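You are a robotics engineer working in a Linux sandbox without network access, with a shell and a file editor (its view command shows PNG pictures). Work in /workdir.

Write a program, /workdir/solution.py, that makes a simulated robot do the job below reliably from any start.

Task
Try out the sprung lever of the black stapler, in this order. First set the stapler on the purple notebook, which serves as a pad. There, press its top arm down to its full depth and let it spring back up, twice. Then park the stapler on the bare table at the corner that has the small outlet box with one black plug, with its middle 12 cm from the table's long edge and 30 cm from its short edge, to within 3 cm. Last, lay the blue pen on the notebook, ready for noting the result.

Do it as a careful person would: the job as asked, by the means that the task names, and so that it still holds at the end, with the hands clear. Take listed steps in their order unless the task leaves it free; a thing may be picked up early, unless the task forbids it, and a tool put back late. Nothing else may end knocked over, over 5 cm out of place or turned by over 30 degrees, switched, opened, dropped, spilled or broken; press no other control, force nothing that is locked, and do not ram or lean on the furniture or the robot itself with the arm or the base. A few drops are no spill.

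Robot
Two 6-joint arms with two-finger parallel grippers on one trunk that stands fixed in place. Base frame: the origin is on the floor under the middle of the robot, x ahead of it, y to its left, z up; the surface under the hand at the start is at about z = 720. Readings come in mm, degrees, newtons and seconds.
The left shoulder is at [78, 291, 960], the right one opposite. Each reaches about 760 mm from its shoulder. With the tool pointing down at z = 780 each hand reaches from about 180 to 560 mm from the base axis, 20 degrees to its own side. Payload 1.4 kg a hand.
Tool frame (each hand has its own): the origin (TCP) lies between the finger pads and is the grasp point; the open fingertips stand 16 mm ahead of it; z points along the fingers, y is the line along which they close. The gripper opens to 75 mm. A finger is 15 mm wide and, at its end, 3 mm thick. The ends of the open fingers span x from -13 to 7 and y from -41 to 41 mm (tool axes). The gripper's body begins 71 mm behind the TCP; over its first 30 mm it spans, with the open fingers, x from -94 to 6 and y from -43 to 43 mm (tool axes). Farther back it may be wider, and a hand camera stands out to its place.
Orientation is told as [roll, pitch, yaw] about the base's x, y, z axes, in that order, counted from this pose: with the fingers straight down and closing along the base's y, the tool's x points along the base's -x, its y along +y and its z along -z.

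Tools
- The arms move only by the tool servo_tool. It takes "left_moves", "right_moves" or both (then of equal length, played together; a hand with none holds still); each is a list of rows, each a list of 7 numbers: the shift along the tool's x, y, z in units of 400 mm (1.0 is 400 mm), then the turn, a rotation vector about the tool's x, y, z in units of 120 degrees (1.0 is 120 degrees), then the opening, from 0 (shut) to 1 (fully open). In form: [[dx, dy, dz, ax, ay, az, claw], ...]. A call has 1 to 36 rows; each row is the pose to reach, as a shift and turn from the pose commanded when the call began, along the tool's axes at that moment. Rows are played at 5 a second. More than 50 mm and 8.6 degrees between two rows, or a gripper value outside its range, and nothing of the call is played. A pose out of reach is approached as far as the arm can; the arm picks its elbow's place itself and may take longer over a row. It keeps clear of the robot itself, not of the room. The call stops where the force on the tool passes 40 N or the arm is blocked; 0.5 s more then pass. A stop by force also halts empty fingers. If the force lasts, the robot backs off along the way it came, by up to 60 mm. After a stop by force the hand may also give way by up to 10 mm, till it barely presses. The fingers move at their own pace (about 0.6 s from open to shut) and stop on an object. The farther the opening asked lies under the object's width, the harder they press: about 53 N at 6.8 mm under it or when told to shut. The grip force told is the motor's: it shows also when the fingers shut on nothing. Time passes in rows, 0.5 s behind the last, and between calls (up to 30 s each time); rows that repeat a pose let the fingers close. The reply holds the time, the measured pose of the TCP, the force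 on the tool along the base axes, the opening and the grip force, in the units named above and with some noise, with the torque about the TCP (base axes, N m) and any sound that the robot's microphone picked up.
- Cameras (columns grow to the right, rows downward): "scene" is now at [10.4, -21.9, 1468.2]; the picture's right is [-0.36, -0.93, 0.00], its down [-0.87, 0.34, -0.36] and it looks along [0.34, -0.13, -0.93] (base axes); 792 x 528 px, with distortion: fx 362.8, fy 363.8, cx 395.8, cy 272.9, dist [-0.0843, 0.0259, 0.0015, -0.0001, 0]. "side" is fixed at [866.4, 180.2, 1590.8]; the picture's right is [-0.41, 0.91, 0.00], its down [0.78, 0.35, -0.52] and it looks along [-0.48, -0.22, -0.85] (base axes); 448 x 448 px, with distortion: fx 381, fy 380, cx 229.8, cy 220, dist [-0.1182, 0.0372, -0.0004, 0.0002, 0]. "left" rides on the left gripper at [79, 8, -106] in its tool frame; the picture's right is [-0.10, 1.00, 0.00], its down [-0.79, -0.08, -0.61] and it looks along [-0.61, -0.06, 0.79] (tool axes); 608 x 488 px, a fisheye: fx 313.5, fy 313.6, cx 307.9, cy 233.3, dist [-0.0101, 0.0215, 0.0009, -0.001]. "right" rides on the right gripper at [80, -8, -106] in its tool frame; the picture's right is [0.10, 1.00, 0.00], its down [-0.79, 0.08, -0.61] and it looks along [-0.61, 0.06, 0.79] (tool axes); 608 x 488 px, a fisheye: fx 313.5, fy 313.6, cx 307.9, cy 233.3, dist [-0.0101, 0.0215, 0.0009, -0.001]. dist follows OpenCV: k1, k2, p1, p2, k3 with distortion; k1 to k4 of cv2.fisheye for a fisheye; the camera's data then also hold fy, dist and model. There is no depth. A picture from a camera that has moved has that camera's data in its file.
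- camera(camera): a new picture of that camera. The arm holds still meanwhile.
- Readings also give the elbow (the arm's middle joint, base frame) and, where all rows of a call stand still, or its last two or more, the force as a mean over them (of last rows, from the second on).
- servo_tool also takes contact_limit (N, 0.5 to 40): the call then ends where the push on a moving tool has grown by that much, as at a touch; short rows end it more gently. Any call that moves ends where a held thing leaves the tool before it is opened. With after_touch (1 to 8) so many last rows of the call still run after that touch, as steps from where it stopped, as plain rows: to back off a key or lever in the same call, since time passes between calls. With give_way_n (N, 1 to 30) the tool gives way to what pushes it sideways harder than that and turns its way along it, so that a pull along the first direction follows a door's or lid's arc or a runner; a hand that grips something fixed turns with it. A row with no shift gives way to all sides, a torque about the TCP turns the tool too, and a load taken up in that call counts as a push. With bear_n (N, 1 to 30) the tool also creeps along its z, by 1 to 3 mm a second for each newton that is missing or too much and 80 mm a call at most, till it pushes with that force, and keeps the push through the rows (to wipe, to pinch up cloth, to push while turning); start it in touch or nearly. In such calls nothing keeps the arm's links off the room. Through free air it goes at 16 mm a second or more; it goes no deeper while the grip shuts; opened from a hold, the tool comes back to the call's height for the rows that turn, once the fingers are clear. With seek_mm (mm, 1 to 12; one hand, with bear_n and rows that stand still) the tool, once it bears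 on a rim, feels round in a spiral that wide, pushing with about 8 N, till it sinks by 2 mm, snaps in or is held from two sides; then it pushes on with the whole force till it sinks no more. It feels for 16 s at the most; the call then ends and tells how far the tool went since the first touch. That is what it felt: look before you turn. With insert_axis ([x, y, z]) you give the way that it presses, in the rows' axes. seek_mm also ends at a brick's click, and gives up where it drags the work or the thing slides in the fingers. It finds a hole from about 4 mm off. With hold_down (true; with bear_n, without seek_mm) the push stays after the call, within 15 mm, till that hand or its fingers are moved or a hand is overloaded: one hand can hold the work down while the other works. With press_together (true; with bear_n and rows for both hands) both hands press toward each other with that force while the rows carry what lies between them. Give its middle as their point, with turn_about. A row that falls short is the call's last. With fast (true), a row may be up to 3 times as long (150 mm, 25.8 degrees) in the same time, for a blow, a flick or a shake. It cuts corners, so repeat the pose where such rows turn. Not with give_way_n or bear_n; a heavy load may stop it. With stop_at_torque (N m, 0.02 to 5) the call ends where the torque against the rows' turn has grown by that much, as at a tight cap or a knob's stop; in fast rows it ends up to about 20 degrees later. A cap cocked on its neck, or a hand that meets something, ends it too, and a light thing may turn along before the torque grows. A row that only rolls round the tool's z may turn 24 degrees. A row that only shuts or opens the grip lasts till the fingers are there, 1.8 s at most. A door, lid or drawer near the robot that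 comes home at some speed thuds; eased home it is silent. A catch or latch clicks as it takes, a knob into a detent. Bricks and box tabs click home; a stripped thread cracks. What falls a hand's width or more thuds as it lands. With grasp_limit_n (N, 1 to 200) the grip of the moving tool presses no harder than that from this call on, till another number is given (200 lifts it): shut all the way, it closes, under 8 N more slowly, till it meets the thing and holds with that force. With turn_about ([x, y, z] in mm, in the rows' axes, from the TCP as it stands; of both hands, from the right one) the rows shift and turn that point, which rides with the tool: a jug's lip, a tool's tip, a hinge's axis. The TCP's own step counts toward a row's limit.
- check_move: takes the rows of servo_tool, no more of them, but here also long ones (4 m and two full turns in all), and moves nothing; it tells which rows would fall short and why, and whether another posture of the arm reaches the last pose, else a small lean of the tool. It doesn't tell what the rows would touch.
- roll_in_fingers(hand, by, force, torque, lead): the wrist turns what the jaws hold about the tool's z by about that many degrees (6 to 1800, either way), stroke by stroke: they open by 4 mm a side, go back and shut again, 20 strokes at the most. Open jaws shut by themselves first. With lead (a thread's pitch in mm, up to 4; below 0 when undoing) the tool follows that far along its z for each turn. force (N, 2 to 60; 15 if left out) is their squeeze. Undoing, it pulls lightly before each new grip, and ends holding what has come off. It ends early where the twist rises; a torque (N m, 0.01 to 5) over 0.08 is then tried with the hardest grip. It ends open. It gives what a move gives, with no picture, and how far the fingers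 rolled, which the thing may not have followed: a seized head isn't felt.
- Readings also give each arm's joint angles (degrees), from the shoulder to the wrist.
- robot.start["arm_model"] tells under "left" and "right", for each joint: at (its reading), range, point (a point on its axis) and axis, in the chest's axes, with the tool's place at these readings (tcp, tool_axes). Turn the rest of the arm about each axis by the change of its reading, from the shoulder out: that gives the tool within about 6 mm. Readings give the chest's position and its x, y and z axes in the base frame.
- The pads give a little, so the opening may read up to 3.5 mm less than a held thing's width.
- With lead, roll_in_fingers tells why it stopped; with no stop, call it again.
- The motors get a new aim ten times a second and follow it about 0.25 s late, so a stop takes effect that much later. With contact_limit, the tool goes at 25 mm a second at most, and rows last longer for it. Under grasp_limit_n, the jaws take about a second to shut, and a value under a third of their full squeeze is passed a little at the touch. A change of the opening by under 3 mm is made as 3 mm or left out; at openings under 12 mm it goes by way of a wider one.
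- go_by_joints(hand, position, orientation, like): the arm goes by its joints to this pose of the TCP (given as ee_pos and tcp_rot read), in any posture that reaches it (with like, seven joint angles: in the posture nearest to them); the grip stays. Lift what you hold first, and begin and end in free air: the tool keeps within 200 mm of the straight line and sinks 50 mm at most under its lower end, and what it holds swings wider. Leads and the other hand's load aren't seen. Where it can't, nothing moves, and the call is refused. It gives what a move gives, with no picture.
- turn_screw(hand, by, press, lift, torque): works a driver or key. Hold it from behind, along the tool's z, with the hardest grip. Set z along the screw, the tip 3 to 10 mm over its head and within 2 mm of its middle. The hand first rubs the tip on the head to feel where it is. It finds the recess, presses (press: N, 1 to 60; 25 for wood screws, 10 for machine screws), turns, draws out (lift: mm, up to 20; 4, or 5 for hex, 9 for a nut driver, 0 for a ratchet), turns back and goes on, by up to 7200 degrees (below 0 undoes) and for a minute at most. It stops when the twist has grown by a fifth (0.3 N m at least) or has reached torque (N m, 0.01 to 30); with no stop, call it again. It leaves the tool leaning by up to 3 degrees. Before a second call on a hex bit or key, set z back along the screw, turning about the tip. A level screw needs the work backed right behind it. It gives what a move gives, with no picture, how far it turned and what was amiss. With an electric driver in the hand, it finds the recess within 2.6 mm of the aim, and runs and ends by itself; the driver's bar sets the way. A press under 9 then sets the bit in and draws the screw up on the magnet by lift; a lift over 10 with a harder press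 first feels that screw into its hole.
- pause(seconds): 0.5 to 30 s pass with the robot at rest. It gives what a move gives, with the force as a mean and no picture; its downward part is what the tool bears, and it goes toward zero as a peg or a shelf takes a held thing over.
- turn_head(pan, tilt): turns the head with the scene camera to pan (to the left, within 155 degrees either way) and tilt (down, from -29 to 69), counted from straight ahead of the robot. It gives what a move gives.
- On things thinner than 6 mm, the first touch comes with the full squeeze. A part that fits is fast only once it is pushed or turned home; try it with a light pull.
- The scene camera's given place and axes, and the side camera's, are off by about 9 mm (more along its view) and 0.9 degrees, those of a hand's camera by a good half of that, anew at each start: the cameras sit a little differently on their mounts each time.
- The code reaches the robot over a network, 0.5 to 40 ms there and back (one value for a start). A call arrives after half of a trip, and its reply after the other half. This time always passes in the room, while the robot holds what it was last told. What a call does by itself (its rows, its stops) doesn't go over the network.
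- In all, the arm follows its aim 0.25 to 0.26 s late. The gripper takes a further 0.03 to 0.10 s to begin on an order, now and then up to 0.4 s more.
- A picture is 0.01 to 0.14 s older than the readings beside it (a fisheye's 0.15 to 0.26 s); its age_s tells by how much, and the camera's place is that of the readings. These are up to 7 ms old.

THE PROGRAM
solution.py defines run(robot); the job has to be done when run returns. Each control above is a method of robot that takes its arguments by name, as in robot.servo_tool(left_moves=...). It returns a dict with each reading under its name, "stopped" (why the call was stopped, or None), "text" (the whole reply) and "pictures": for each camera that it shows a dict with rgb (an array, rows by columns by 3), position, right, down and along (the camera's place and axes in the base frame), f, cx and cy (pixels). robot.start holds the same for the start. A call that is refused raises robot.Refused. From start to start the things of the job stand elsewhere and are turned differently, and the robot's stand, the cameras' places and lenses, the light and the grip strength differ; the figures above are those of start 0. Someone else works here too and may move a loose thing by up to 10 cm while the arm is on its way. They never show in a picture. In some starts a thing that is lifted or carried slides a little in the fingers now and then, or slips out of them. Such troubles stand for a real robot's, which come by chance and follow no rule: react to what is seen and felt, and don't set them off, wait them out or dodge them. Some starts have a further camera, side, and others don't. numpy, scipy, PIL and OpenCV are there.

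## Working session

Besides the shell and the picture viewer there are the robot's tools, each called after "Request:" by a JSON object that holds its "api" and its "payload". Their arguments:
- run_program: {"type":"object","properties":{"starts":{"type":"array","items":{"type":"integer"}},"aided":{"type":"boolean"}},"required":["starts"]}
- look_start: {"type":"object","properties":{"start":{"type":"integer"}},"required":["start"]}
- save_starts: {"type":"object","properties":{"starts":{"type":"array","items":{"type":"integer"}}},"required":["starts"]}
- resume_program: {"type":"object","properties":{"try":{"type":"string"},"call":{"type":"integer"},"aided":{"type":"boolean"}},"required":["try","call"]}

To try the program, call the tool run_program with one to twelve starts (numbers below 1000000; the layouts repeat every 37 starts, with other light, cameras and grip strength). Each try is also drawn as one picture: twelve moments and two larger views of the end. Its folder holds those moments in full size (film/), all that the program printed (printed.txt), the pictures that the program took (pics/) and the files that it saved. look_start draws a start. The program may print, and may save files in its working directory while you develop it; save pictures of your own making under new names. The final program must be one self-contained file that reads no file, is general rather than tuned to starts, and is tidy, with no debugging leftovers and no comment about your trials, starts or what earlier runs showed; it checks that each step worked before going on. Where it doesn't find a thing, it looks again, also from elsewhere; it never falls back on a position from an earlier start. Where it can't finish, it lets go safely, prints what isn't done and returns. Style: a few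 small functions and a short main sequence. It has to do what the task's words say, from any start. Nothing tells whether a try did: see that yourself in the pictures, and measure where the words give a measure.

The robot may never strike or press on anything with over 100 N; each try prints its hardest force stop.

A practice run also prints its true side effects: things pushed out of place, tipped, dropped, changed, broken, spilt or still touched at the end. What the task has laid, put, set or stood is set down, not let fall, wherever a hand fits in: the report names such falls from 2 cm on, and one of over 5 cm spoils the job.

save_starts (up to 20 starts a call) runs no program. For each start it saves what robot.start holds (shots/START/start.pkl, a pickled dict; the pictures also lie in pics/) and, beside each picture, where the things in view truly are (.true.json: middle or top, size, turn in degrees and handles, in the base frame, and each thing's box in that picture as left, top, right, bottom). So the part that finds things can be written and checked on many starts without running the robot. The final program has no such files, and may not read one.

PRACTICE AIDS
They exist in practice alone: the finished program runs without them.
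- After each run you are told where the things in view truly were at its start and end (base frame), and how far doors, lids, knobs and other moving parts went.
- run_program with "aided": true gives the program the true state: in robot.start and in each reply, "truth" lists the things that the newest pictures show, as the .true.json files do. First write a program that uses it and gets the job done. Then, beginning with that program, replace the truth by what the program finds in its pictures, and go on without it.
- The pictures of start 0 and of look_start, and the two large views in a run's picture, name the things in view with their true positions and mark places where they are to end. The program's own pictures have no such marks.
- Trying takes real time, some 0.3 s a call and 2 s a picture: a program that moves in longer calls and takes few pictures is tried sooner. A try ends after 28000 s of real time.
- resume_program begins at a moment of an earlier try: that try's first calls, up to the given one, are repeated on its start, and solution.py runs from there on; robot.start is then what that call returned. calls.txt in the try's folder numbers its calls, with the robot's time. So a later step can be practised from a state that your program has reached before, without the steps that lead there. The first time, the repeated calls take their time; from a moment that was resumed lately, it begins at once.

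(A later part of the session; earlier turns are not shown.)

Request:
{"api": "run_program", "payload": {"starts": [119,120,121,122,124,125,126,127,128,129,130,131]}}

```text
start 119: the program ran to its end; ended at 352 s after 253 calls; force stops 0; side effects: none; picture: runs/030_start119/film.png
truly, at the start (base frame, mm): stapler middle [499.0, 2.0, 736.0], turned -135.0 degrees; notebook middle [278.0, -180.0, 726.0], turned 60.0 degrees; stapler arm middle [498.0, 1.0, 761.0], turned to -0.0 degrees (shut 0.0, open 9.0); table front edge top [96.0, -392.0, 720.0], turned -135.0 degrees; pen middle [638.0, 134.0, 725.0], turned 39.0 degrees; printed wheel middle [509.0, -229.0, 760.0], turned to 0.0 degrees (shut 0.0, open 360.0); test probe middle [420.0, -293.0, 726.0], turned -135.0 degrees; motor test rig middle [560.0, -178.0, 751.0], turned -135.0 degrees; speed knob middle [595.0, -125.0, 752.0], turned to 0.0 degrees (shut 0.0, open 270.0); USB cable middle [519.0, -347.0, 735.0]; USB plug middle [601.0, -244.0, 752.0], turned -141.0 degrees; long link middle [302.0, -472.0, 728.0], turned -127.0 degrees; black meter lead middle [622.0, -212.0, 732.0]; red meter lead middle [371.0, -463.0, 726.0]; power supply cord middle [708.0, 3.0, 735.0]; wire connector middle [672.0, -361.0, 881.0], turned -147.0 degrees
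truly, at the end (base frame, mm): stapler middle [482.0, -3.0, 736.0], turned 117.0 degrees; notebook middle [278.0, -180.0, 726.0], turned 60.0 degrees; stapler arm middle [481.0, -1.0, 761.0], turned to -0.0 degrees (shut 0.0, open 9.0); table front edge top [96.0, -392.0, 720.0], turned -135.0 degrees; pen middle [280.0, -174.0, 737.0], turned -61.0 degrees; long link middle [302.0, -472.0, 728.0], turned -127.0 degrees; red meter lead middle [371.0, -463.0, 726.0]; short link middle [175.0, -587.0, 728.0], turned -155.0 degrees; insulated screwdriver middle [149.0, -549.0, 726.0], turned 135.0 degrees; space bar middle [429.0, -598.0, 739.0], slid to -0.0 (shut 0.0, open 2.0); laptop middle [423.0, -636.0, 729.0], turned -142.0 degrees; enter key middle [338.0, -713.0, 739.0], slid to -0.0 (shut 0.0, open 2.0); laptop lid middle [515.0, -756.0, 847.0], turned to 112.1 degrees (shut 0.0, open 130.0); test probe middle [420.0, -293.0, 726.0], turned -135.0 degrees; circuit board middle [57.0, -679.0, 726.0], turned -130.0 degrees; meter dial middle [562.0, -414.0, 755.0], turned to 0.0 degrees (shut 0.0, open 270.0)
truly, parts that move: stapler arm turns from 0 (shut) to 9 (open) degrees: -0 at the start, -0 to 9 on the way, -0 at the end; printed wheel turns from 0 (shut) to 360 (open) degrees: 0 at the start, 0 to 0 on the way, 0 at the end; speed knob turns from 0 (shut) to 270 (open) degrees: 0 at the start, 0 to 0 on the way, 0 at the end; space bar slides from 0 (shut) to 2 (open) mm: -0 at the start, -0 to -0 on the way, -0 at the end; enter key slides from 0 (shut) to 2 (open) mm: -0 at the start, -0 to -0 on the way, -0 at the end; laptop lid turns from 0 (shut) to 130 (open) degrees: 112.1 at the start, 112.1 to 112.1 on the way, 112.1 at the end; meter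 dial turns from 0 (shut) to 270 (open) degrees: 0 at the start, 0 to 0 on the way, 0 at the end; test button slides from 0 (shut) to 2 (open) mm: -0 at the start, -0 to -0 on the way, -0 at the end
Trouble with the step 'set stapler on notebook': the stapler has moved
Done.

start 120: the program ran to its end; ended at 333 s after 242 calls; force stops 0; side effects: none; picture: runs/030_start120/film.png
truly, at the start (base frame, mm): stapler middle [483.0, 97.0, 736.0], turned -135.0 degrees; notebook middle [352.0, -116.0, 726.0], turned -24.0 degrees; stapler arm middle [482.0, 96.0, 761.0], turned to -0.0 degrees (shut 0.0, open 9.0); table front edge top [166.0, -322.0, 720.0], turned -135.0 degrees; pen middle [510.0, 187.0, 725.0], turned 47.0 degrees; test probe middle [491.0, -222.0, 726.0], turned -135.0 degrees; printed wheel middle [580.0, -158.0, 760.0], turned to 0.0 degrees (shut 0.0, open 360.0); motor test rig middle [631.0, -107.0, 751.0], turned -135.0 degrees; long link middle [373.0, -401.0, 728.0], turned -127.0 degrees; USB cable middle [590.0, -277.0, 735.0]; speed knob middle [665.0, -54.0, 752.0], turned to 0.0 degrees (shut 0.0, open 270.0); red meter lead middle [442.0, -392.0, 726.0]; USB plug middle [672.0, -173.0, 752.0], turned -141.0 degrees; black meter lead middle [693.0, -141.0, 732.0]; meter dial middle [633.0, -344.0, 755.0], turned to 0.0 degrees (shut 0.0, open 270.0); insulated screwdriver middle [220.0, -478.0, 726.0], turned 135.0 degrees
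truly, at the end (base frame, mm): stapler middle [551.0, 73.0, 736.0], turned 15.0 degrees; notebook middle [353.0, -116.0, 726.0], turned -24.0 degrees; stapler arm middle [552.0, 73.0, 761.0], turned to -0.0 degrees (shut 0.0, open 9.0); table front edge top [166.0, -322.0, 720.0], turned -135.0 degrees; pen middle [350.0, -128.0, 737.0], turned -82.0 degrees; short link middle [246.0, -516.0, 728.0], turned -155.0 degrees; insulated screwdriver middle [220.0, -478.0, 726.0], turned 135.0 degrees; enter key middle [409.0, -642.0, 739.0], slid to -0.0 (shut 0.0, open 2.0); long link middle [373.0, -401.0, 728.0], turned -127.0 degrees; circuit board middle [127.0, -608.0, 726.0], turned -130.0 degrees; space bar middle [500.0, -527.0, 739.0], slid to -0.0 (shut 0.0, open 2.0); red meter lead middle [442.0, -392.0, 726.0]; laptop middle [493.0, -565.0, 729.0], turned -142.0 degrees; cross screwdriver middle [177.0, -714.0, 735.0], turned -131.0 degrees; solder dispenser middle [254.0, -770.0, 729.0], turned 145.0 degrees; laptop lid middle [585.0, -685.0, 847.0], turned to 112.1 degrees (shut 0.0, open 130.0)
truly, parts that move: stapler arm turns from 0 (shut) to 9 (open) degrees: -0 at the start, -0 to 9 on the way, -0 at the end; printed wheel turns from 0 (shut) to 360 (open) degrees: 0 at the start, 0 to 0 on the way, 0 at the end; speed knob turns from 0 (shut) to 270 (open) degrees: 0 at the start, 0 to 0 on the way, 0 at the end; meter dial turns from 0 (shut) to 270 (open) degrees: 0 at the start, 0 to 0 on the way, 0 at the end; enter key slides from 0 (shut) to 2 (open) mm: -0 at the start, -0 to -0 on the way, -0 at the end; space bar slides from 0 (shut) to 2 (open) mm: -0 at the start, -0 to -0 on the way, -0 at the end; laptop lid turns from 0 (shut)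 to 130 (open) degrees: 112.1 at the start, 112.1 to 112.1 on the way, 112.1 at the end; direction switch turns from -25 (shut) to 25 (open) degrees: -0 at the start, -0 to -0 on the way, -0 at the end
Done.

start 121: the program ran to its end; ended at 341 s after 262 calls; force stops 0; side effects: none; picture: runs/030_start121/film.png
truly, at the start (base frame, mm): stapler middle [427.0, 96.0, 736.0], turned -135.0 degrees; notebook middle [289.0, -177.0, 726.0], turned -66.0 degrees; stapler arm middle [426.0, 95.0, 761.0], turned to -0.0 degrees (shut 0.0, open 9.0); table front edge top [131.0, -357.0, 720.0], turned -135.0 degrees; pen middle [595.0, 217.0, 725.0], turned 175.0 degrees; printed wheel middle [545.0, -194.0, 760.0], turned to 0.0 degrees (shut 0.0, open 360.0); test probe middle [456.0, -257.0, 726.0], turned -135.0 degrees; motor test rig middle [595.0, -143.0, 751.0], turned -135.0 degrees; speed knob middle [630.0, -90.0, 752.0], turned to 0.0 degrees (shut 0.0, open 270.0); USB cable middle [554.0, -312.0, 735.0]; USB plug middle [637.0, -209.0, 752.0], turned -141.0 degrees; black meter lead middle [657.0, -176.0, 732.0]; long link middle [337.0, -436.0, 728.0], turned -127.0 degrees; red meter lead middle [406.0, -428.0, 726.0]; meter dial middle [597.0, -379.0, 755.0], turned to 0.0 degrees (shut 0.0, open 270.0); wire connector middle [707.0, -325.0, 881.0], turned -147.0 degrees
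truly, at the end (base frame, mm): stapler middle [512.0, 33.0, 736.0], turned -82.0 degrees; notebook middle [289.0, -178.0, 726.0], turned -66.0 degrees; stapler arm middle [513.0, 31.0, 761.0], turned to -0.0 degrees (shut 0.0, open 9.0); table front edge top [131.0, -357.0, 720.0], turned -135.0 degrees; pen middle [292.0, -161.0, 738.0], turned 73.0 degrees; short link middle [210.0, -551.0, 728.0], turned -155.0 degrees; insulated screwdriver middle [185.0, -514.0, 726.0], turned 135.0 degrees; long link middle [337.0, -436.0, 728.0], turned -127.0 degrees; enter key middle [373.0, -678.0, 739.0], slid to -0.0 (shut 0.0, open 2.0); space bar middle [464.0, -562.0, 739.0], slid to -0.0 (shut 0.0, open 2.0); red meter lead middle [406.0, -428.0, 726.0]; laptop middle [458.0, -601.0, 729.0], turned -142.0 degrees; circuit board middle [92.0, -643.0, 726.0], turned -130.0 degrees; laptop lid middle [550.0, -721.0, 847.0], turned to 112.1 degrees (shut 0.0, open 130.0); cross screwdriver middle [141.0, -750.0, 735.0], turned -131.0 degrees; solder dispenser middle [219.0, -806.0, 729.0], turned 145.0 degrees
truly, parts that move: stapler arm turns from 0 (shut) to 9 (open) degrees: -0 at the start, -0 to 9 on the way, -0 at the end; printed wheel turns from 0 (shut) to 360 (open) degrees: 0 at the start, 0 to 0 on the way, 0 at the end; speed knob turns from 0 (shut) to 270 (open) degrees: 0 at the start, 0 to 0 on the way, 0 at the end; meter dial turns from 0 (shut) to 270 (open) degrees: 0 at the start, 0 to 0 on the way, 0 at the end; enter key slides from 0 (shut) to 2 (open) mm: -0 at the start, -0 to -0 on the way, -0 at the end; space bar slides from 0 (shut) to 2 (open) mm: -0 at the start, -0 to -0 on the way, -0 at the end; laptop lid turns from 0 (shut) to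 130 (open) degrees: 112.1 at the start, 112.1 to 112.1 on the way, 112.1 at the end; laptop power key slides from 0 (shut) to 2 (open) mm: -0 at the start, -0 to -0 on the way, -0 at the end
Done.

start 122: the program ran to its end; ended at 547 s after 173 calls; force stops 0; side effects: none; picture: runs/030_start122/film.png
truly, at the start (base frame, mm): stapler middle [508.0, -55.0, 736.0], turned -135.0 degrees; notebook middle [317.0, -250.0, 726.0], turned 83.0 degrees; stapler arm middle [507.0, -56.0, 761.0], turned to -0.0 degrees (shut 0.0, open 9.0); table front edge top [166.0, -392.0, 720.0], turned -135.0 degrees; pen middle [745.0, 151.0, 725.0], turned 177.0 degrees; test probe middle [491.0, -293.0, 726.0], turned -135.0 degrees; printed wheel middle [580.0, -229.0, 760.0], turned to 0.0 degrees (shut 0.0, open 360.0); long link middle [373.0, -472.0, 728.0], turned -127.0 degrees; USB cable middle [590.0, -347.0, 735.0]; motor test rig middle [631.0, -178.0, 751.0], turned -135.0 degrees; red meter lead middle [442.0, -463.0, 726.0]; speed knob middle [665.0, -125.0, 752.0], turned to 0.0 degrees (shut 0.0, open 270.0); USB plug middle [672.0, -244.0, 752.0], turned -141.0 degrees; black meter lead middle [693.0, -212.0, 732.0]; meter dial middle [633.0, -414.0, 755.0], turned to 0.0 degrees (shut 0.0, open 270.0); insulated screwdriver middle [220.0, -549.0, 726.0], turned 135.0 degrees
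truly, at the end (base frame, mm): stapler middle [311.0, -243.0, 749.0], turned -173.0 degrees; notebook middle [318.0, -250.0, 726.0], turned 83.0 degrees; stapler arm middle [310.0, -243.0, 774.0], turned to -0.0 degrees (shut 0.0, open 9.0); table front edge top [166.0, -392.0, 720.0], turned -135.0 degrees; pen middle [745.0, 151.0, 725.0], turned 177.0 degrees; insulated screwdriver middle [220.0, -549.0, 726.0], turned 135.0 degrees; short link middle [246.0, -587.0, 728.0], turned -155.0 degrees; long link middle [373.0, -472.0, 728.0], turned -127.0 degrees; red meter lead middle [442.0, -463.0, 726.0]; enter key middle [409.0, -713.0, 739.0], slid to -0.0 (shut 0.0, open 2.0); space bar middle [500.0, -598.0, 739.0], slid to -0.0 (shut 0.0, open 2.0); circuit board middle [127.0, -679.0, 726.0], turned -130.0 degrees; laptop middle [493.0, -636.0, 729.0], turned -142.0 degrees; cross screwdriver middle [177.0, -785.0, 735.0], turned -131.0 degrees; laptop lid middle [585.0, -756.0, 847.0], turned to 112.1 degrees (shut 0.0, open 130.0); test probe middle [491.0, -293.0, 726.0], turned -135.0 degrees
truly, parts that move: stapler arm turns from 0 (shut) to 9 (open) degrees: -0 at the start, -0 to 9 on the way, -0 at the end; printed wheel turns from 0 (shut) to 360 (open) degrees: 0 at the start, 0 to 0 on the way, 0 at the end; speed knob turns from 0 (shut) to 270 (open) degrees: 0 at the start, 0 to 0 on the way, 0 at the end; meter dial turns from 0 (shut) to 270 (open) degrees: 0 at the start, 0 to 0 on the way, 0 at the end; enter key slides from 0 (shut) to 2 (open) mm: -0 at the start, -0 to -0 on the way, -0 at the end; space bar slides from 0 (shut) to 2 (open) mm: -0 at the start, -0 to -0 on the way, -0 at the end; laptop lid turns from 0 (shut) to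 130 (open) degrees: 112.1 at the start, 112.1 to 112.1 on the way, 112.1 at the end; test button slides from 0 (shut) to 2 (open) mm: -0 at the start, -0 to -0 on the way, -0 at the end
Trouble with the step 'park stapler': no way found to move the stapler
Trouble with the step 'park stapler': no way found to move the stapler
Trouble with the step 'park stapler': no way found to move the stapler
Trouble with the step 'park stapler': the stapler is not where it was expected
Trouble with the step 'park stapler': no way found to move the stapler
Trouble with the step 'park stapler': the stapler is not where it was expected
Trouble with the step 'park stapler': no way found to move the stapler
Trouble with the step 'park stapler': no way found to move the stapler
Trouble with the step 'park stapler': no way found to move the stapler
Trouble with the step 'park stapler': the stapler is not where it was expected
Trouble with the step 'park stapler': no way found to move the stapler
Trouble with the step 'park stapler': the stapler is not where it was expected
Trouble with the step 'park stapler': no way found to move the stapler
Trouble with the step 'park stapler': no way found to move the stapler
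Trouble with the step 'park stapler': no way found to move the stapler
Trouble with the step 'park stapler': the stapler is not where it was expected
Trouble with the step 'park stapler': no way found to move the stapler
Trouble with the step 'park stapler': the stapler is not where it was expected
Trouble with the step 'park stapler': no way found to move the stapler
Trouble with the step 'park stapler': no way found to move the stapler
Trouble with the step 'park stapler': no way found to move the stapler
Trouble with the step 'park stapler': the stapler is not where it was expected
Not done: park stapler; lay pen on notebook

start 124: the program ran to its end; ended at 345 s after 260 calls; force stops 0; side effects: none; picture: runs/030_start124/film.png
truly, at the start (base frame, mm): stapler middle [576.0, -114.0, 736.0], turned -135.0 degrees; notebook middle [303.0, -264.0, 726.0], turned -133.0 degrees; stapler arm middle [575.0, -115.0, 761.0], turned to -0.0 degrees (shut 0.0, open 9.0); table front edge top [131.0, -428.0, 720.0], turned -135.0 degrees; pen middle [683.0, 157.0, 725.0], turned -38.0 degrees; test probe middle [456.0, -328.0, 726.0], turned -135.0 degrees; printed wheel middle [545.0, -264.0, 760.0], turned to 0.0 degrees (shut 0.0, open 360.0); motor test rig middle [595.0, -213.0, 751.0], turned -135.0 degrees; speed knob middle [630.0, -160.0, 752.0], turned to 0.0 degrees (shut 0.0, open 270.0); USB cable middle [554.0, -382.0, 735.0]; long link middle [337.0, -507.0, 728.0], turned -127.0 degrees; USB plug middle [637.0, -279.0, 752.0], turned -141.0 degrees
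truly, at the end (base frame, mm): stapler middle [514.0, -40.0, 736.0], turned 120.0 degrees; notebook middle [304.0, -263.0, 726.0], turned -133.0 degrees; stapler arm middle [514.0, -38.0, 761.0], turned to -0.0 degrees (shut 0.0, open 9.0); table front edge top [131.0, -428.0, 720.0], turned -135.0 degrees; pen middle [298.0, -255.0, 738.0], turned -61.0 degrees; long link middle [337.0, -507.0, 728.0], turned -127.0 degrees; red meter lead middle [406.0, -498.0, 726.0]; insulated screwdriver middle [185.0, -584.0, 726.0], turned 135.0 degrees; short link middle [211.0, -622.0, 728.0], turned -155.0 degrees; space bar middle [465.0, -633.0, 739.0], slid to -0.0 (shut 0.0, open 2.0); laptop middle [458.0, -671.0, 729.0], turned -142.0 degrees; enter key middle [373.0, -748.0, 739.0], slid to -0.0 (shut 0.0, open 2.0); test probe middle [456.0, -328.0, 726.0], turned -135.0 degrees; USB cable middle [554.0, -382.0, 735.0]; meter dial middle [597.0, -450.0, 755.0], turned to 0.0 degrees (shut 0.0, open 270.0); circuit board middle [92.0, -714.0, 726.0], turned -130.0 degrees
truly, parts that move: stapler arm turns from 0 (shut) to 9 (open) degrees: -0 at the start, -0 to 9 on the way, -0 at the end; printed wheel turns from 0 (shut) to 360 (open) degrees: 0 at the start, 0 to 0 on the way, 0 at the end; speed knob turns from 0 (shut) to 270 (open) degrees: 0 at the start, 0 to 0 on the way, 0 at the end; space bar slides from 0 (shut) to 2 (open) mm: -0 at the start, -0 to -0 on the way, -0 at the end; enter key slides from 0 (shut) to 2 (open) mm: -0 at the start, -0 to -0 on the way, -0 at the end; meter dial turns from 0 (shut) to 270 (open) degrees: 0 at the start, 0 to 0 on the way, 0 at the end; test button slides from 0 (shut) to 2 (open) mm: -0 at the start,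 -0 to -0 on the way, -0 at the end; direction switch turns from -25 (shut) to 25 (open) degrees: -0 at the start, -0 to -0 on the way, -0 at the end
Done.

start 125: the program ran to its end; ended at 347 s after 249 calls; force stops 0; side effects: none; picture: runs/030_start125/film.png
truly, at the start (base frame, mm): stapler middle [498.0, -21.0, 736.0], turned -135.0 degrees; notebook middle [310.0, -141.0, 726.0], turned 141.0 degrees; stapler arm middle [497.0, -22.0, 761.0], turned to -0.0 degrees (shut 0.0, open 9.0); table front edge top [131.0, -357.0, 720.0], turned -135.0 degrees; pen middle [579.0, 185.0, 725.0], turned 128.0 degrees; test probe middle [456.0, -257.0, 726.0], turned -135.0 degrees; printed wheel middle [545.0, -194.0, 760.0], turned to 0.0 degrees (shut 0.0, open 360.0); motor test rig middle [595.0, -143.0, 751.0], turned -135.0 degrees; USB cable middle [554.0, -312.0, 735.0]; long link middle [337.0, -436.0, 728.0], turned -127.0 degrees; speed knob middle [630.0, -90.0, 752.0], turned to 0.0 degrees (shut 0.0, open 270.0); red meter lead middle [406.0, -428.0, 726.0]; USB plug middle [637.0, -209.0, 752.0], turned -141.0 degrees
truly, at the end (base frame, mm): stapler middle [516.0, 35.0, 736.0], turned -76.0 degrees; notebook middle [311.0, -140.0, 726.0], turned 141.0 degrees; stapler arm middle [516.0, 33.0, 761.0], turned to -0.0 degrees (shut 0.0, open 9.0); table front edge top [131.0, -357.0, 720.0], turned -135.0 degrees; pen middle [322.0, -134.0, 737.0], turned 80.0 degrees; short link middle [211.0, -551.0, 728.0], turned -155.0 degrees; insulated screwdriver middle [185.0, -514.0, 726.0], turned 135.0 degrees; long link middle [337.0, -436.0, 728.0], turned -127.0 degrees; enter key middle [373.0, -678.0, 739.0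], slid to -0.0 (shut 0.0, open 2.0); red meter lead middle [406.0, -428.0, 726.0]; space bar middle [465.0, -562.0, 739.0], slid to -0.0 (shut 0.0, open 2.0); laptop middle [458.0, -601.0, 729.0], turned -142.0 degrees; circuit board middle [92.0, -643.0, 726.0], turned -130.0 degrees; laptop lid middle [550.0, -720.0, 847.0], turned to 112.1 degrees (shut 0.0, open 130.0); cross screwdriver middle [142.0, -750.0, 735.0], turned -131.0 degrees; solder dispenser middle [219.0, -806.0, 729.0], turned 145.0 degrees
truly, parts that move: stapler arm turns from 0 (shut) to 9 (open) degrees: -0 at the start, -0 to 9 on the way, -0 at the end; printed wheel turns from 0 (shut) to 360 (open) degrees: 0 at the start, 0 to 0 on the way, 0 at the end; speed knob turns from 0 (shut) to 270 (open) degrees: 0 at the start, 0 to 0 on the way, 0 at the end; enter key slides from 0 (shut) to 2 (open) mm: -0 at the start, -0 to -0 on the way, -0 at the end; space bar slides from 0 (shut) to 2 (open) mm: -0 at the start, -0 to -0 on the way, -0 at the end; laptop lid turns from 0 (shut) to 130 (open) degrees: 112.1 at the start, 112.1 to 112.1 on the way, 112.1 at the end; laptop power key slides from 0 (shut) to 2 (open) mm: -0 at the start, -0 to -0 on the way, -0 at the end; meter dial turns from 0 (shut) to 270 (open) degrees: 0 at the start, 0 to 0 on the way, 0 at the end
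Trouble with the step 'set stapler on notebook': the stapler has moved
Done.

start 126: the program ran to its end; ended at 328 s after 248 calls; force stops 0; side effects: none; picture: runs/030_start126/film.png
truly, at the start (base frame, mm): stapler middle [422.0, 66.0, 736.0], turned -135.0 degrees; notebook middle [306.0, -124.0, 726.0], turned 133.0 degrees; stapler arm middle [421.0, 65.0, 761.0], turned to -0.0 degrees (shut 0.0, open 9.0); table front edge top [166.0, -322.0, 720.0], turned -135.0 degrees; pen middle [665.0, 185.0, 725.0], turned 42.0 degrees; test probe middle [491.0, -222.0, 726.0], turned -135.0 degrees; printed wheel middle [580.0, -158.0, 760.0], turned to 0.0 degrees (shut 0.0, open 360.0); long link middle [373.0, -401.0, 728.0], turned -127.0 degrees
truly, at the end (base frame, mm): stapler middle [545.0, 74.0, 736.0], turned -49.0 degrees; notebook middle [306.0, -124.0, 726.0], turned 133.0 degrees; stapler arm middle [546.0, 73.0, 761.0], turned to -0.0 degrees (shut 0.0, open 9.0); table front edge top [166.0, -322.0, 720.0], turned -135.0 degrees; pen middle [315.0, -99.0, 738.0], turned -108.0 degrees; short link middle [246.0, -516.0, 728.0], turned -155.0 degrees; insulated screwdriver middle [220.0, -478.0, 726.0], turned 135.0 degrees; enter key middle [409.0, -642.0, 739.0], slid to -0.0 (shut 0.0, open 2.0); circuit board middle [127.0, -608.0, 726.0], turned -130.0 degrees; long link middle [373.0, -401.0, 728.0], turned -127.0 degrees; cross screwdriver middle [177.0, -714.0, 735.0], turned -131.0 degrees; space bar middle [500.0, -527.0, 739.0], slid to -0.0 (shut 0.0, open 2.0); laptop middle [493.0, -565.0, 729.0], turned -142.0 degrees; red meter lead middle [442.0, -392.0, 726.0]; solder dispenser middle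 [255.0, -770.0, 729.0], turned 145.0 degrees; laptop lid middle [585.0, -685.0, 847.0], turned to 112.1 degrees (shut 0.0, open 130.0)
truly, parts that move: stapler arm turns from 0 (shut) to 9 (open) degrees: -0 at the start, -0 to 9 on the way, -0 at the end; printed wheel turns from 0 (shut) to 360 (open) degrees: 0 at the start, 0 to 0 on the way, 0 at the end; enter key slides from 0 (shut) to 2 (open) mm: -0 at the start, -0 to -0 on the way, -0 at the end; space bar slides from 0 (shut) to 2 (open) mm: -0 at the start, -0 to -0 on the way, -0 at the end; laptop lid turns from 0 (shut) to 130 (open) degrees: 112.1 at the start, 112.1 to 112.1 on the way, 112.1 at the end; speed knob turns from 0 (shut) to 270 (open) degrees: 0 at the start, 0 to 0 on the way, 0 at the end; test button slides from 0 (shut) to 2 (open) mm: -0 at the start, -0 to -0 on the way, -0 at the end; direction switch turns from -25 (shut) to 25 (open) degrees: -0 at the start, -0 to -0 on the way, -0 at the end
Done.

start 127: the program ran to its end; ended at 356 s after 251 calls; force stops 0; side effects: none; picture: runs/030_start127/film.png
truly, at the start (base frame, mm): stapler middle [441.0, 61.0, 736.0], turned -135.0 degrees; notebook middle [284.0, -160.0, 726.0], turned -135.0 degrees; stapler arm middle [440.0, 60.0, 761.0], turned to -0.0 degrees (shut 0.0, open 9.0); table front edge top [95.0, -392.0, 720.0], turned -135.0 degrees; pen middle [592.0, 103.0, 725.0], turned -168.0 degrees; printed wheel middle [509.0, -229.0, 760.0], turned to 0.0 degrees (shut 0.0, open 360.0); test probe middle [420.0, -293.0, 726.0], turned -135.0 degrees; motor test rig middle [560.0, -178.0, 751.0], turned -135.0 degrees; speed knob middle [595.0, -125.0, 752.0], turned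 to 0.0 degrees (shut 0.0, open 270.0); USB plug middle [601.0, -244.0, 752.0], turned -141.0 degrees; USB cable middle [519.0, -347.0, 735.0]; black meter lead middle [622.0, -212.0, 732.0]; test button middle [676.0, -184.0, 735.0], slid to -0.0 (shut 0.0, open 2.0); long link middle [302.0, -472.0, 728.0], turned -127.0 degrees; red meter lead middle [371.0, -463.0, 726.0]; motor return lead middle [694.0, -81.0, 726.0]
truly, at the end (base frame, mm): stapler middle [481.0, 3.0, 736.0], turned 128.0 degrees; notebook middle [284.0, -160.0, 726.0], turned -135.0 degrees; stapler arm middle [480.0, 4.0, 761.0], turned to -0.0 degrees (shut 0.0, open 9.0); table front edge top [95.0, -392.0, 720.0], turned -135.0 degrees; pen middle [288.0, -156.0, 739.0], turned 104.0 degrees; long link middle [302.0, -472.0, 728.0], turned -127.0 degrees; red meter lead middle [371.0, -463.0, 726.0]; short link middle [175.0, -587.0, 728.0], turned -155.0 degrees; insulated screwdriver middle [149.0, -549.0, 726.0], turned 135.0 degrees; space bar middle [429.0, -598.0, 739.0], slid to -0.0 (shut 0.0, open 2.0); laptop middle [423.0, -636.0, 729.0], turned -142.0 degrees; enter key middle [338.0, -713.0, 739.0], slid to -0.0 (shut 0.0, open 2.0); laptop lid middle [514.0, -756.0, 847.0], turned to 112.1 degrees (shut 0.0, open 130.0); test probe middle [420.0, -293.0, 726.0], turned -135.0 degrees; circuit board middle [57.0, -679.0, 726.0], turned -130.0 degrees; meter dial middle [562.0, -414.0, 755.0], turned to 0.0 degrees (shut 0.0, open 270.0)
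truly, parts that move: stapler arm turns from 0 (shut) to 9 (open) degrees: -0 at the start, -0 to 9 on the way, -0 at the end; printed wheel turns from 0 (shut) to 360 (open) degrees: 0 at the start, 0 to 0 on the way, 0 at the end; speed knob turns from 0 (shut) to 270 (open) degrees: 0 at the start, 0 to 0 on the way, 0 at the end; test button slides from 0 (shut) to 2 (open) mm: -0 at the start, -0 to -0 on the way, -0 at the end; space bar slides from 0 (shut) to 2 (open) mm: -0 at the start, -0 to -0 on the way, -0 at the end; laptop lid turns from 0 (shut) to 130 (open) degrees: 112.1 at the start, 112.1 to 112.1 on the way, 112.1 at the end; meter dial turns from 0 (shut) to 270 (open) degrees: 0 at the start, 0 to 0 on the way, 0 at the end; enter key slides from 0 (shut) to 2 (open) mm: -0 at the start, -0 to -0 on the way, -0 at the end
Trouble with the step 'set stapler on notebook': the stapler has moved
Done.

start 128: the program ran to its end; ended at 391 s after 285 calls; force stops 0; side effects: none; picture: runs/030_start128/film.png
truly, at the start (base frame, mm): stapler middle [471.0, -3.0, 736.0], turned -135.0 degrees; notebook middle [298.0, -173.0, 726.0], turned -46.0 degrees; stapler arm middle [470.0, -4.0, 761.0], turned to -0.0 degrees (shut 0.0, open 9.0); table front edge top [96.0, -392.0, 720.0], turned -135.0 degrees; pen middle [568.0, 151.0, 725.0], turned -22.0 degrees; printed wheel middle [509.0, -229.0, 760.0], turned to 0.0 degrees (shut 0.0, open 360.0); test probe middle [420.0, -293.0, 726.0], turned -135.0 degrees; motor test rig middle [560.0, -178.0, 751.0], turned -135.0 degrees; speed knob middle [595.0, -125.0, 752.0], turned to 0.0 degrees (shut 0.0, open 270.0); direction switch middle [611.0, -151.0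, 756.0], turned to -0.0 degrees (shut -25.0, open 25.0); USB cable middle [519.0, -347.0, 735.0]; USB plug middle [601.0, -244.0, 752.0], turned -141.0 degrees; long link middle [302.0, -472.0, 728.0], turned -127.0 degrees; red meter lead middle [371.0, -463.0, 726.0]; black meter lead middle [622.0, -212.0, 732.0]; power supply cord middle [708.0, 3.0, 735.0]
truly, at the end (base frame, mm): stapler middle [485.0, 7.0, 736.0], turned -130.0 degrees; notebook middle [302.0, -175.0, 726.0], turned -47.0 degrees; stapler arm middle [484.0, 6.0, 761.0], turned to -0.0 degrees (shut 0.0, open 9.0); table front edge top [96.0, -392.0, 720.0], turned -135.0 degrees; pen middle [320.0, -155.0, 738.0], turned -95.0 degrees; long link middle [302.0, -472.0, 728.0], turned -127.0 degrees; short link middle [175.0, -587.0, 728.0], turned -155.0 degrees; insulated screwdriver middle [149.0, -549.0, 726.0], turned 135.0 degrees; red meter lead middle [371.0, -463.0, 726.0]; space bar middle [429.0, -598.0, 739.0], slid to -0.0 (shut 0.0, open 2.0); enter key middle [338.0, -713.0, 739.0], slid to -0.0 (shut 0.0, open 2.0); laptop middle [423.0, -636.0, 729.0], turned -142.0 degrees; laptop lid middle [515.0, -756.0, 847.0], turned to 112.1 degrees (shut 0.0, open 130.0); circuit board middle [57.0, -679.0, 726.0], turned -130.0 degrees; test probe middle [420.0, -293.0, 726.0], turned -135.0 degrees; cross screwdriver middle [106.0, -785.0, 735.0], turned -131.0 degrees
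truly, parts that move: stapler arm turns from 0 (shut) to 9 (open) degrees: -0 at the start, -0 to 9 on the way, -0 at the end; printed wheel turns from 0 (shut) to 360 (open) degrees: 0 at the start, 0 to 0 on the way, 0 at the end; speed knob turns from 0 (shut) to 270 (open) degrees: 0 at the start, 0 to 0 on the way, 0 at the end; direction switch turns from -25 (shut) to 25 (open) degrees: -0 at the start, -0 to -0 on the way, -0 at the end; space bar slides from 0 (shut) to 2 (open) mm: -0 at the start, -0 to -0 on the way, -0 at the end; enter key slides from 0 (shut) to 2 (open) mm: -0 at the start, -0 to -0 on the way, -0 at the end; laptop lid turns from 0 (shut) to 130 (open) degrees: 112.1 at the start, 112.1 to 112.1 on the way, 112.1 at the end; meter dial turns from 0 (shut) to 270 (open) degrees: 0 at the start, 0 to 0 on the way, 0 at the end
Trouble with the step 'set stapler on notebook': the stapler slid in the fingers and was set down to be gripped anew
Trouble with the step 'set stapler on notebook': the stapler has moved
Done.

start 129: the program ran to its end; ended at 321 s after 239 calls; force stops 0; side effects: none; picture: runs/030_start129/film.png
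truly, at the start (base frame, mm): stapler middle [511.0, 3.0, 736.0], turned -135.0 degrees; notebook middle [293.0, -105.0, 726.0], turned -14.0 degrees; stapler arm middle [510.0, 2.0, 761.0], turned to -0.0 degrees (shut 0.0, open 9.0); table front edge top [95.0, -322.0, 720.0], turned -135.0 degrees; pen middle [648.0, 244.0, 725.0], turned 97.0 degrees; printed wheel middle [509.0, -158.0, 760.0], turned to 0.0 degrees (shut 0.0, open 360.0); test probe middle [420.0, -222.0, 726.0], turned -135.0 degrees; motor test rig middle [560.0, -107.0, 751.0], turned -135.0 degrees; speed knob middle [595.0, -54.0, 752.0], turned to 0.0 degrees (shut 0.0, open 270.0); USB cable middle [519.0, -277.0, 735.0]; USB plug middle [601.0, -173.0, 752.0], turned -141.0 degrees; black meter lead middle [622.0, -141.0, 732.0]; long link middle [302.0, -401.0, 728.0], turned -127.0 degrees; red meter lead middle [371.0, -392.0, 726.0]; meter dial middle [562.0, -344.0, 755.0], turned to 0.0 degrees (shut 0.0, open 270.0); wire connector middle [672.0, -290.0, 881.0], turned -147.0 degrees
truly, at the end (base frame, mm): stapler middle [472.0, 78.0, 736.0], turned -81.0 degrees; notebook middle [293.0, -105.0, 726.0], turned -14.0 degrees; stapler arm middle [472.0, 76.0, 761.0], turned to -0.0 degrees (shut 0.0, open 9.0); table front edge top [95.0, -322.0, 720.0], turned -135.0 degrees; pen middle [301.0, -93.0, 739.0], turned 98.0 degrees; enter key middle [338.0, -642.0, 739.0], slid to -0.0 (shut 0.0, open 2.0); space bar middle [429.0, -527.0, 739.0], slid to -0.0 (shut 0.0, open 2.0); short link middle [175.0, -516.0, 728.0], turned -155.0 degrees; long link middle [302.0, -401.0, 728.0], turned -127.0 degrees; laptop middle [423.0, -565.0, 729.0], turned -142.0 degrees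; insulated screwdriver middle [149.0, -478.0, 726.0], turned 135.0 degrees; red meter lead middle [371.0, -392.0, 726.0]; laptop lid middle [514.0, -685.0, 847.0], turned to 112.1 degrees (shut 0.0, open 130.0); circuit board middle [57.0, -608.0, 726.0], turned -130.0 degrees; cross screwdriver middle [106.0, -714.0, 735.0], turned -131.0 degrees; solder dispenser middle [184.0, -770.0, 729.0], turned 145.0 degrees
truly, parts that move: stapler arm turns from 0 (shut) to 9 (open) degrees: -0 at the start, -0 to 9 on the way, -0 at the end; printed wheel turns from 0 (shut) to 360 (open) degrees: 0 at the start, 0 to 0 on the way, 0 at the end; speed knob turns from 0 (shut) to 270 (open) degrees: 0 at the start, 0 to 0 on the way, 0 at the end; meter dial turns from 0 (shut) to 270 (open) degrees: 0 at the start, 0 to 0 on the way, 0 at the end; enter key slides from 0 (shut) to 2 (open) mm: -0 at the start, -0 to -0 on the way, -0 at the end; space bar slides from 0 (shut) to 2 (open) mm: -0 at the start, -0 to -0 on the way, -0 at the end; laptop lid turns from 0 (shut) to 130 (open) degrees: 112.1 at the start, 112.1 to 112.1 on the way, 112.1 at the end; laptop power key slides from 0 (shut) to 2 (open) mm: -0 at the start, -0 to -0 on the way, -0 at the end
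Done.

start 130: the program ran to its end; ended at 333 s after 248 calls; force stops 0; side effects: none; picture: runs/030_start130/film.png
truly, at the start (base frame, mm): stapler middle [429.0, 4.0, 736.0], turned -135.0 degrees; notebook middle [256.0, -283.0, 726.0], turned -132.0 degrees; stapler arm middle [428.0, 3.0, 761.0], turned to -0.0 degrees (shut 0.0, open 9.0); table front edge top [131.0, -428.0, 720.0], turned -135.0 degrees; pen middle [570.0, 127.0, 725.0], turned -107.0 degrees; test probe middle [456.0, -328.0, 726.0], turned -135.0 degrees; printed wheel middle [545.0, -264.0, 760.0], turned to 0.0 degrees (shut 0.0, open 360.0); motor test rig middle [595.0, -214.0, 751.0], turned -135.0 degrees; speed knob middle [630.0, -160.0, 752.0], turned to 0.0 degrees (shut 0.0, open 270.0); direction switch middle [646.0, -187.0, 756.0], turned to -0.0 degrees (shut -25.0, open 25.0); USB cable middle [554.0, -383.0, 735.0]; USB plug middle [637.0, -279.0, 752.0], turned -141.0 degrees; long link middle [337.0, -507.0, 728.0], turned -127.0 degrees; red meter lead middle [406.0, -498.0, 726.0]
truly, at the end (base frame, mm): stapler middle [513.0, -34.0, 736.0], turned -48.0 degrees; notebook middle [256.0, -283.0, 726.0], turned -132.0 degrees; stapler arm middle [514.0, -35.0, 761.0], turned to -0.0 degrees (shut 0.0, open 9.0); table front edge top [131.0, -428.0, 720.0], turned -135.0 degrees; pen middle [254.0, -275.0, 738.0], turned -84.0 degrees; long link middle [337.0, -507.0, 728.0], turned -127.0 degrees; insulated screwdriver middle [185.0, -584.0, 726.0], turned 135.0 degrees; short link middle [210.0, -622.0, 728.0], turned -155.0 degrees; red meter lead middle [406.0, -498.0, 726.0]; space bar middle [464.0, -633.0, 739.0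], slid to -0.0 (shut 0.0, open 2.0); laptop middle [458.0, -672.0, 729.0], turned -142.0 degrees; enter key middle [373.0, -748.0, 739.0], slid to -0.0 (shut 0.0, open 2.0); test probe middle [456.0, -328.0, 726.0], turned -135.0 degrees; circuit board middle [92.0, -714.0, 726.0], turned -130.0 degrees; meter dial middle [597.0, -450.0, 755.0], turned to 0.0 degrees (shut 0.0, open 270.0); USB cable middle [554.0, -383.0, 735.0]
truly, parts that move: stapler arm turns from 0 (shut) to 9 (open) degrees: -0 at the start, -0 to 9 on the way, -0 at the end; printed wheel turns from 0 (shut) to 360 (open) degrees: 0 at the start, 0 to 0 on the way, 0 at the end; speed knob turns from 0 (shut) to 270 (open) degrees: 0 at the start, 0 to 0 on the way, 0 at the end; direction switch turns from -25 (shut) to 25 (open) degrees: -0 at the start, -0 to -0 on the way, -0 at the end; space bar slides from 0 (shut) to 2 (open) mm: -0 at the start, -0 to -0 on the way, -0 at the end; enter key slides from 0 (shut) to 2 (open) mm: -0 at the start, -0 to -0 on the way, -0 at the end; laptop lid turns from 0 (shut) to 130 (open) degrees: 112.1 at the start, 112.1 to 112.1 on the way, 112.1 at the end; meter dial turns from 0 (shut) to 270 (open) degrees: 0 at the start, 0 to 0 on the way, 0 at the end
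Done.

start 131: the program ran to its end; ended at 334 s after 246 calls; force stops 0; side effects: none; picture: runs/030_start131/film.png
truly, at the start (base frame, mm): stapler middle [619.0, 24.0, 736.0], turned -135.0 degrees; notebook middle [354.0, -76.0, 726.0], turned 146.0 degrees; stapler arm middle [618.0, 23.0, 761.0], turned to -0.0 degrees (shut 0.0, open 9.0); table front edge top [166.0, -322.0, 720.0], turned -135.0 degrees; pen middle [635.0, 239.0, 725.0], turned 33.0 degrees; test probe middle [491.0, -222.0, 726.0], turned -135.0 degrees; printed wheel middle [580.0, -158.0, 760.0], turned to 0.0 degrees (shut 0.0, open 360.0); long link middle [373.0, -401.0, 728.0], turned -127.0 degrees
truly, at the end (base frame, mm): stapler middle [539.0, 76.0, 736.0], turned -51.0 degrees; notebook middle [354.0, -76.0, 726.0], turned 146.0 degrees; stapler arm middle [540.0, 75.0, 761.0], turned to -0.0 degrees (shut 0.0, open 9.0); table front edge top [166.0, -322.0, 720.0], turned -135.0 degrees; pen middle [356.0, -65.0, 737.0], turned 20.0 degrees; short link middle [246.0, -516.0, 728.0], turned -155.0 degrees; insulated screwdriver middle [220.0, -478.0, 726.0], turned 135.0 degrees; enter key middle [409.0, -642.0, 739.0], slid to -0.0 (shut 0.0, open 2.0); long link middle [373.0, -401.0, 728.0], turned -127.0 degrees; circuit board middle [127.0, -608.0, 726.0], turned -130.0 degrees; cross screwdriver middle [177.0, -714.0, 735.0], turned -131.0 degrees; space bar middle [500.0, -527.0, 739.0], slid to -0.0 (shut 0.0, open 2.0); laptop middle [493.0, -565.0, 729.0], turned -142.0 degrees; red meter lead middle [442.0, -392.0, 726.0]; solder dispenser middle [255.0, -770.0, 729.0], turned 145.0 degrees; laptop lid middle [585.0, -685.0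, 847.0], turned to 112.1 degrees (shut 0.0, open 130.0)
truly, parts that move: stapler arm turns from 0 (shut) to 9 (open) degrees: -0 at the start, -0 to 9 on the way, -0 at the end; printed wheel turns from 0 (shut) to 360 (open) degrees: 0 at the start, 0 to 0 on the way, 0 at the end; enter key slides from 0 (shut) to 2 (open) mm: -0 at the start, -0 to -0 on the way, -0 at the end; space bar slides from 0 (shut) to 2 (open) mm: -0 at the start, -0 to -0 on the way, -0 at the end; laptop lid turns from 0 (shut) to 130 (open) degrees: 112.1 at the start, 112.1 to 112.1 on the way, 112.1 at the end; speed knob turns from 0 (shut) to 270 (open) degrees: 0 at the start, 0 to 0 on the way, 0 at the end; test button slides from 0 (shut) to 2 (open) mm: -0 at the start, -0 to -0 on the way, -0 at the end; direction switch turns from -25 (shut) to 25 (open) degrees: -0 at the start, -0 to -0 on the way, -0 at the end
Done.
```

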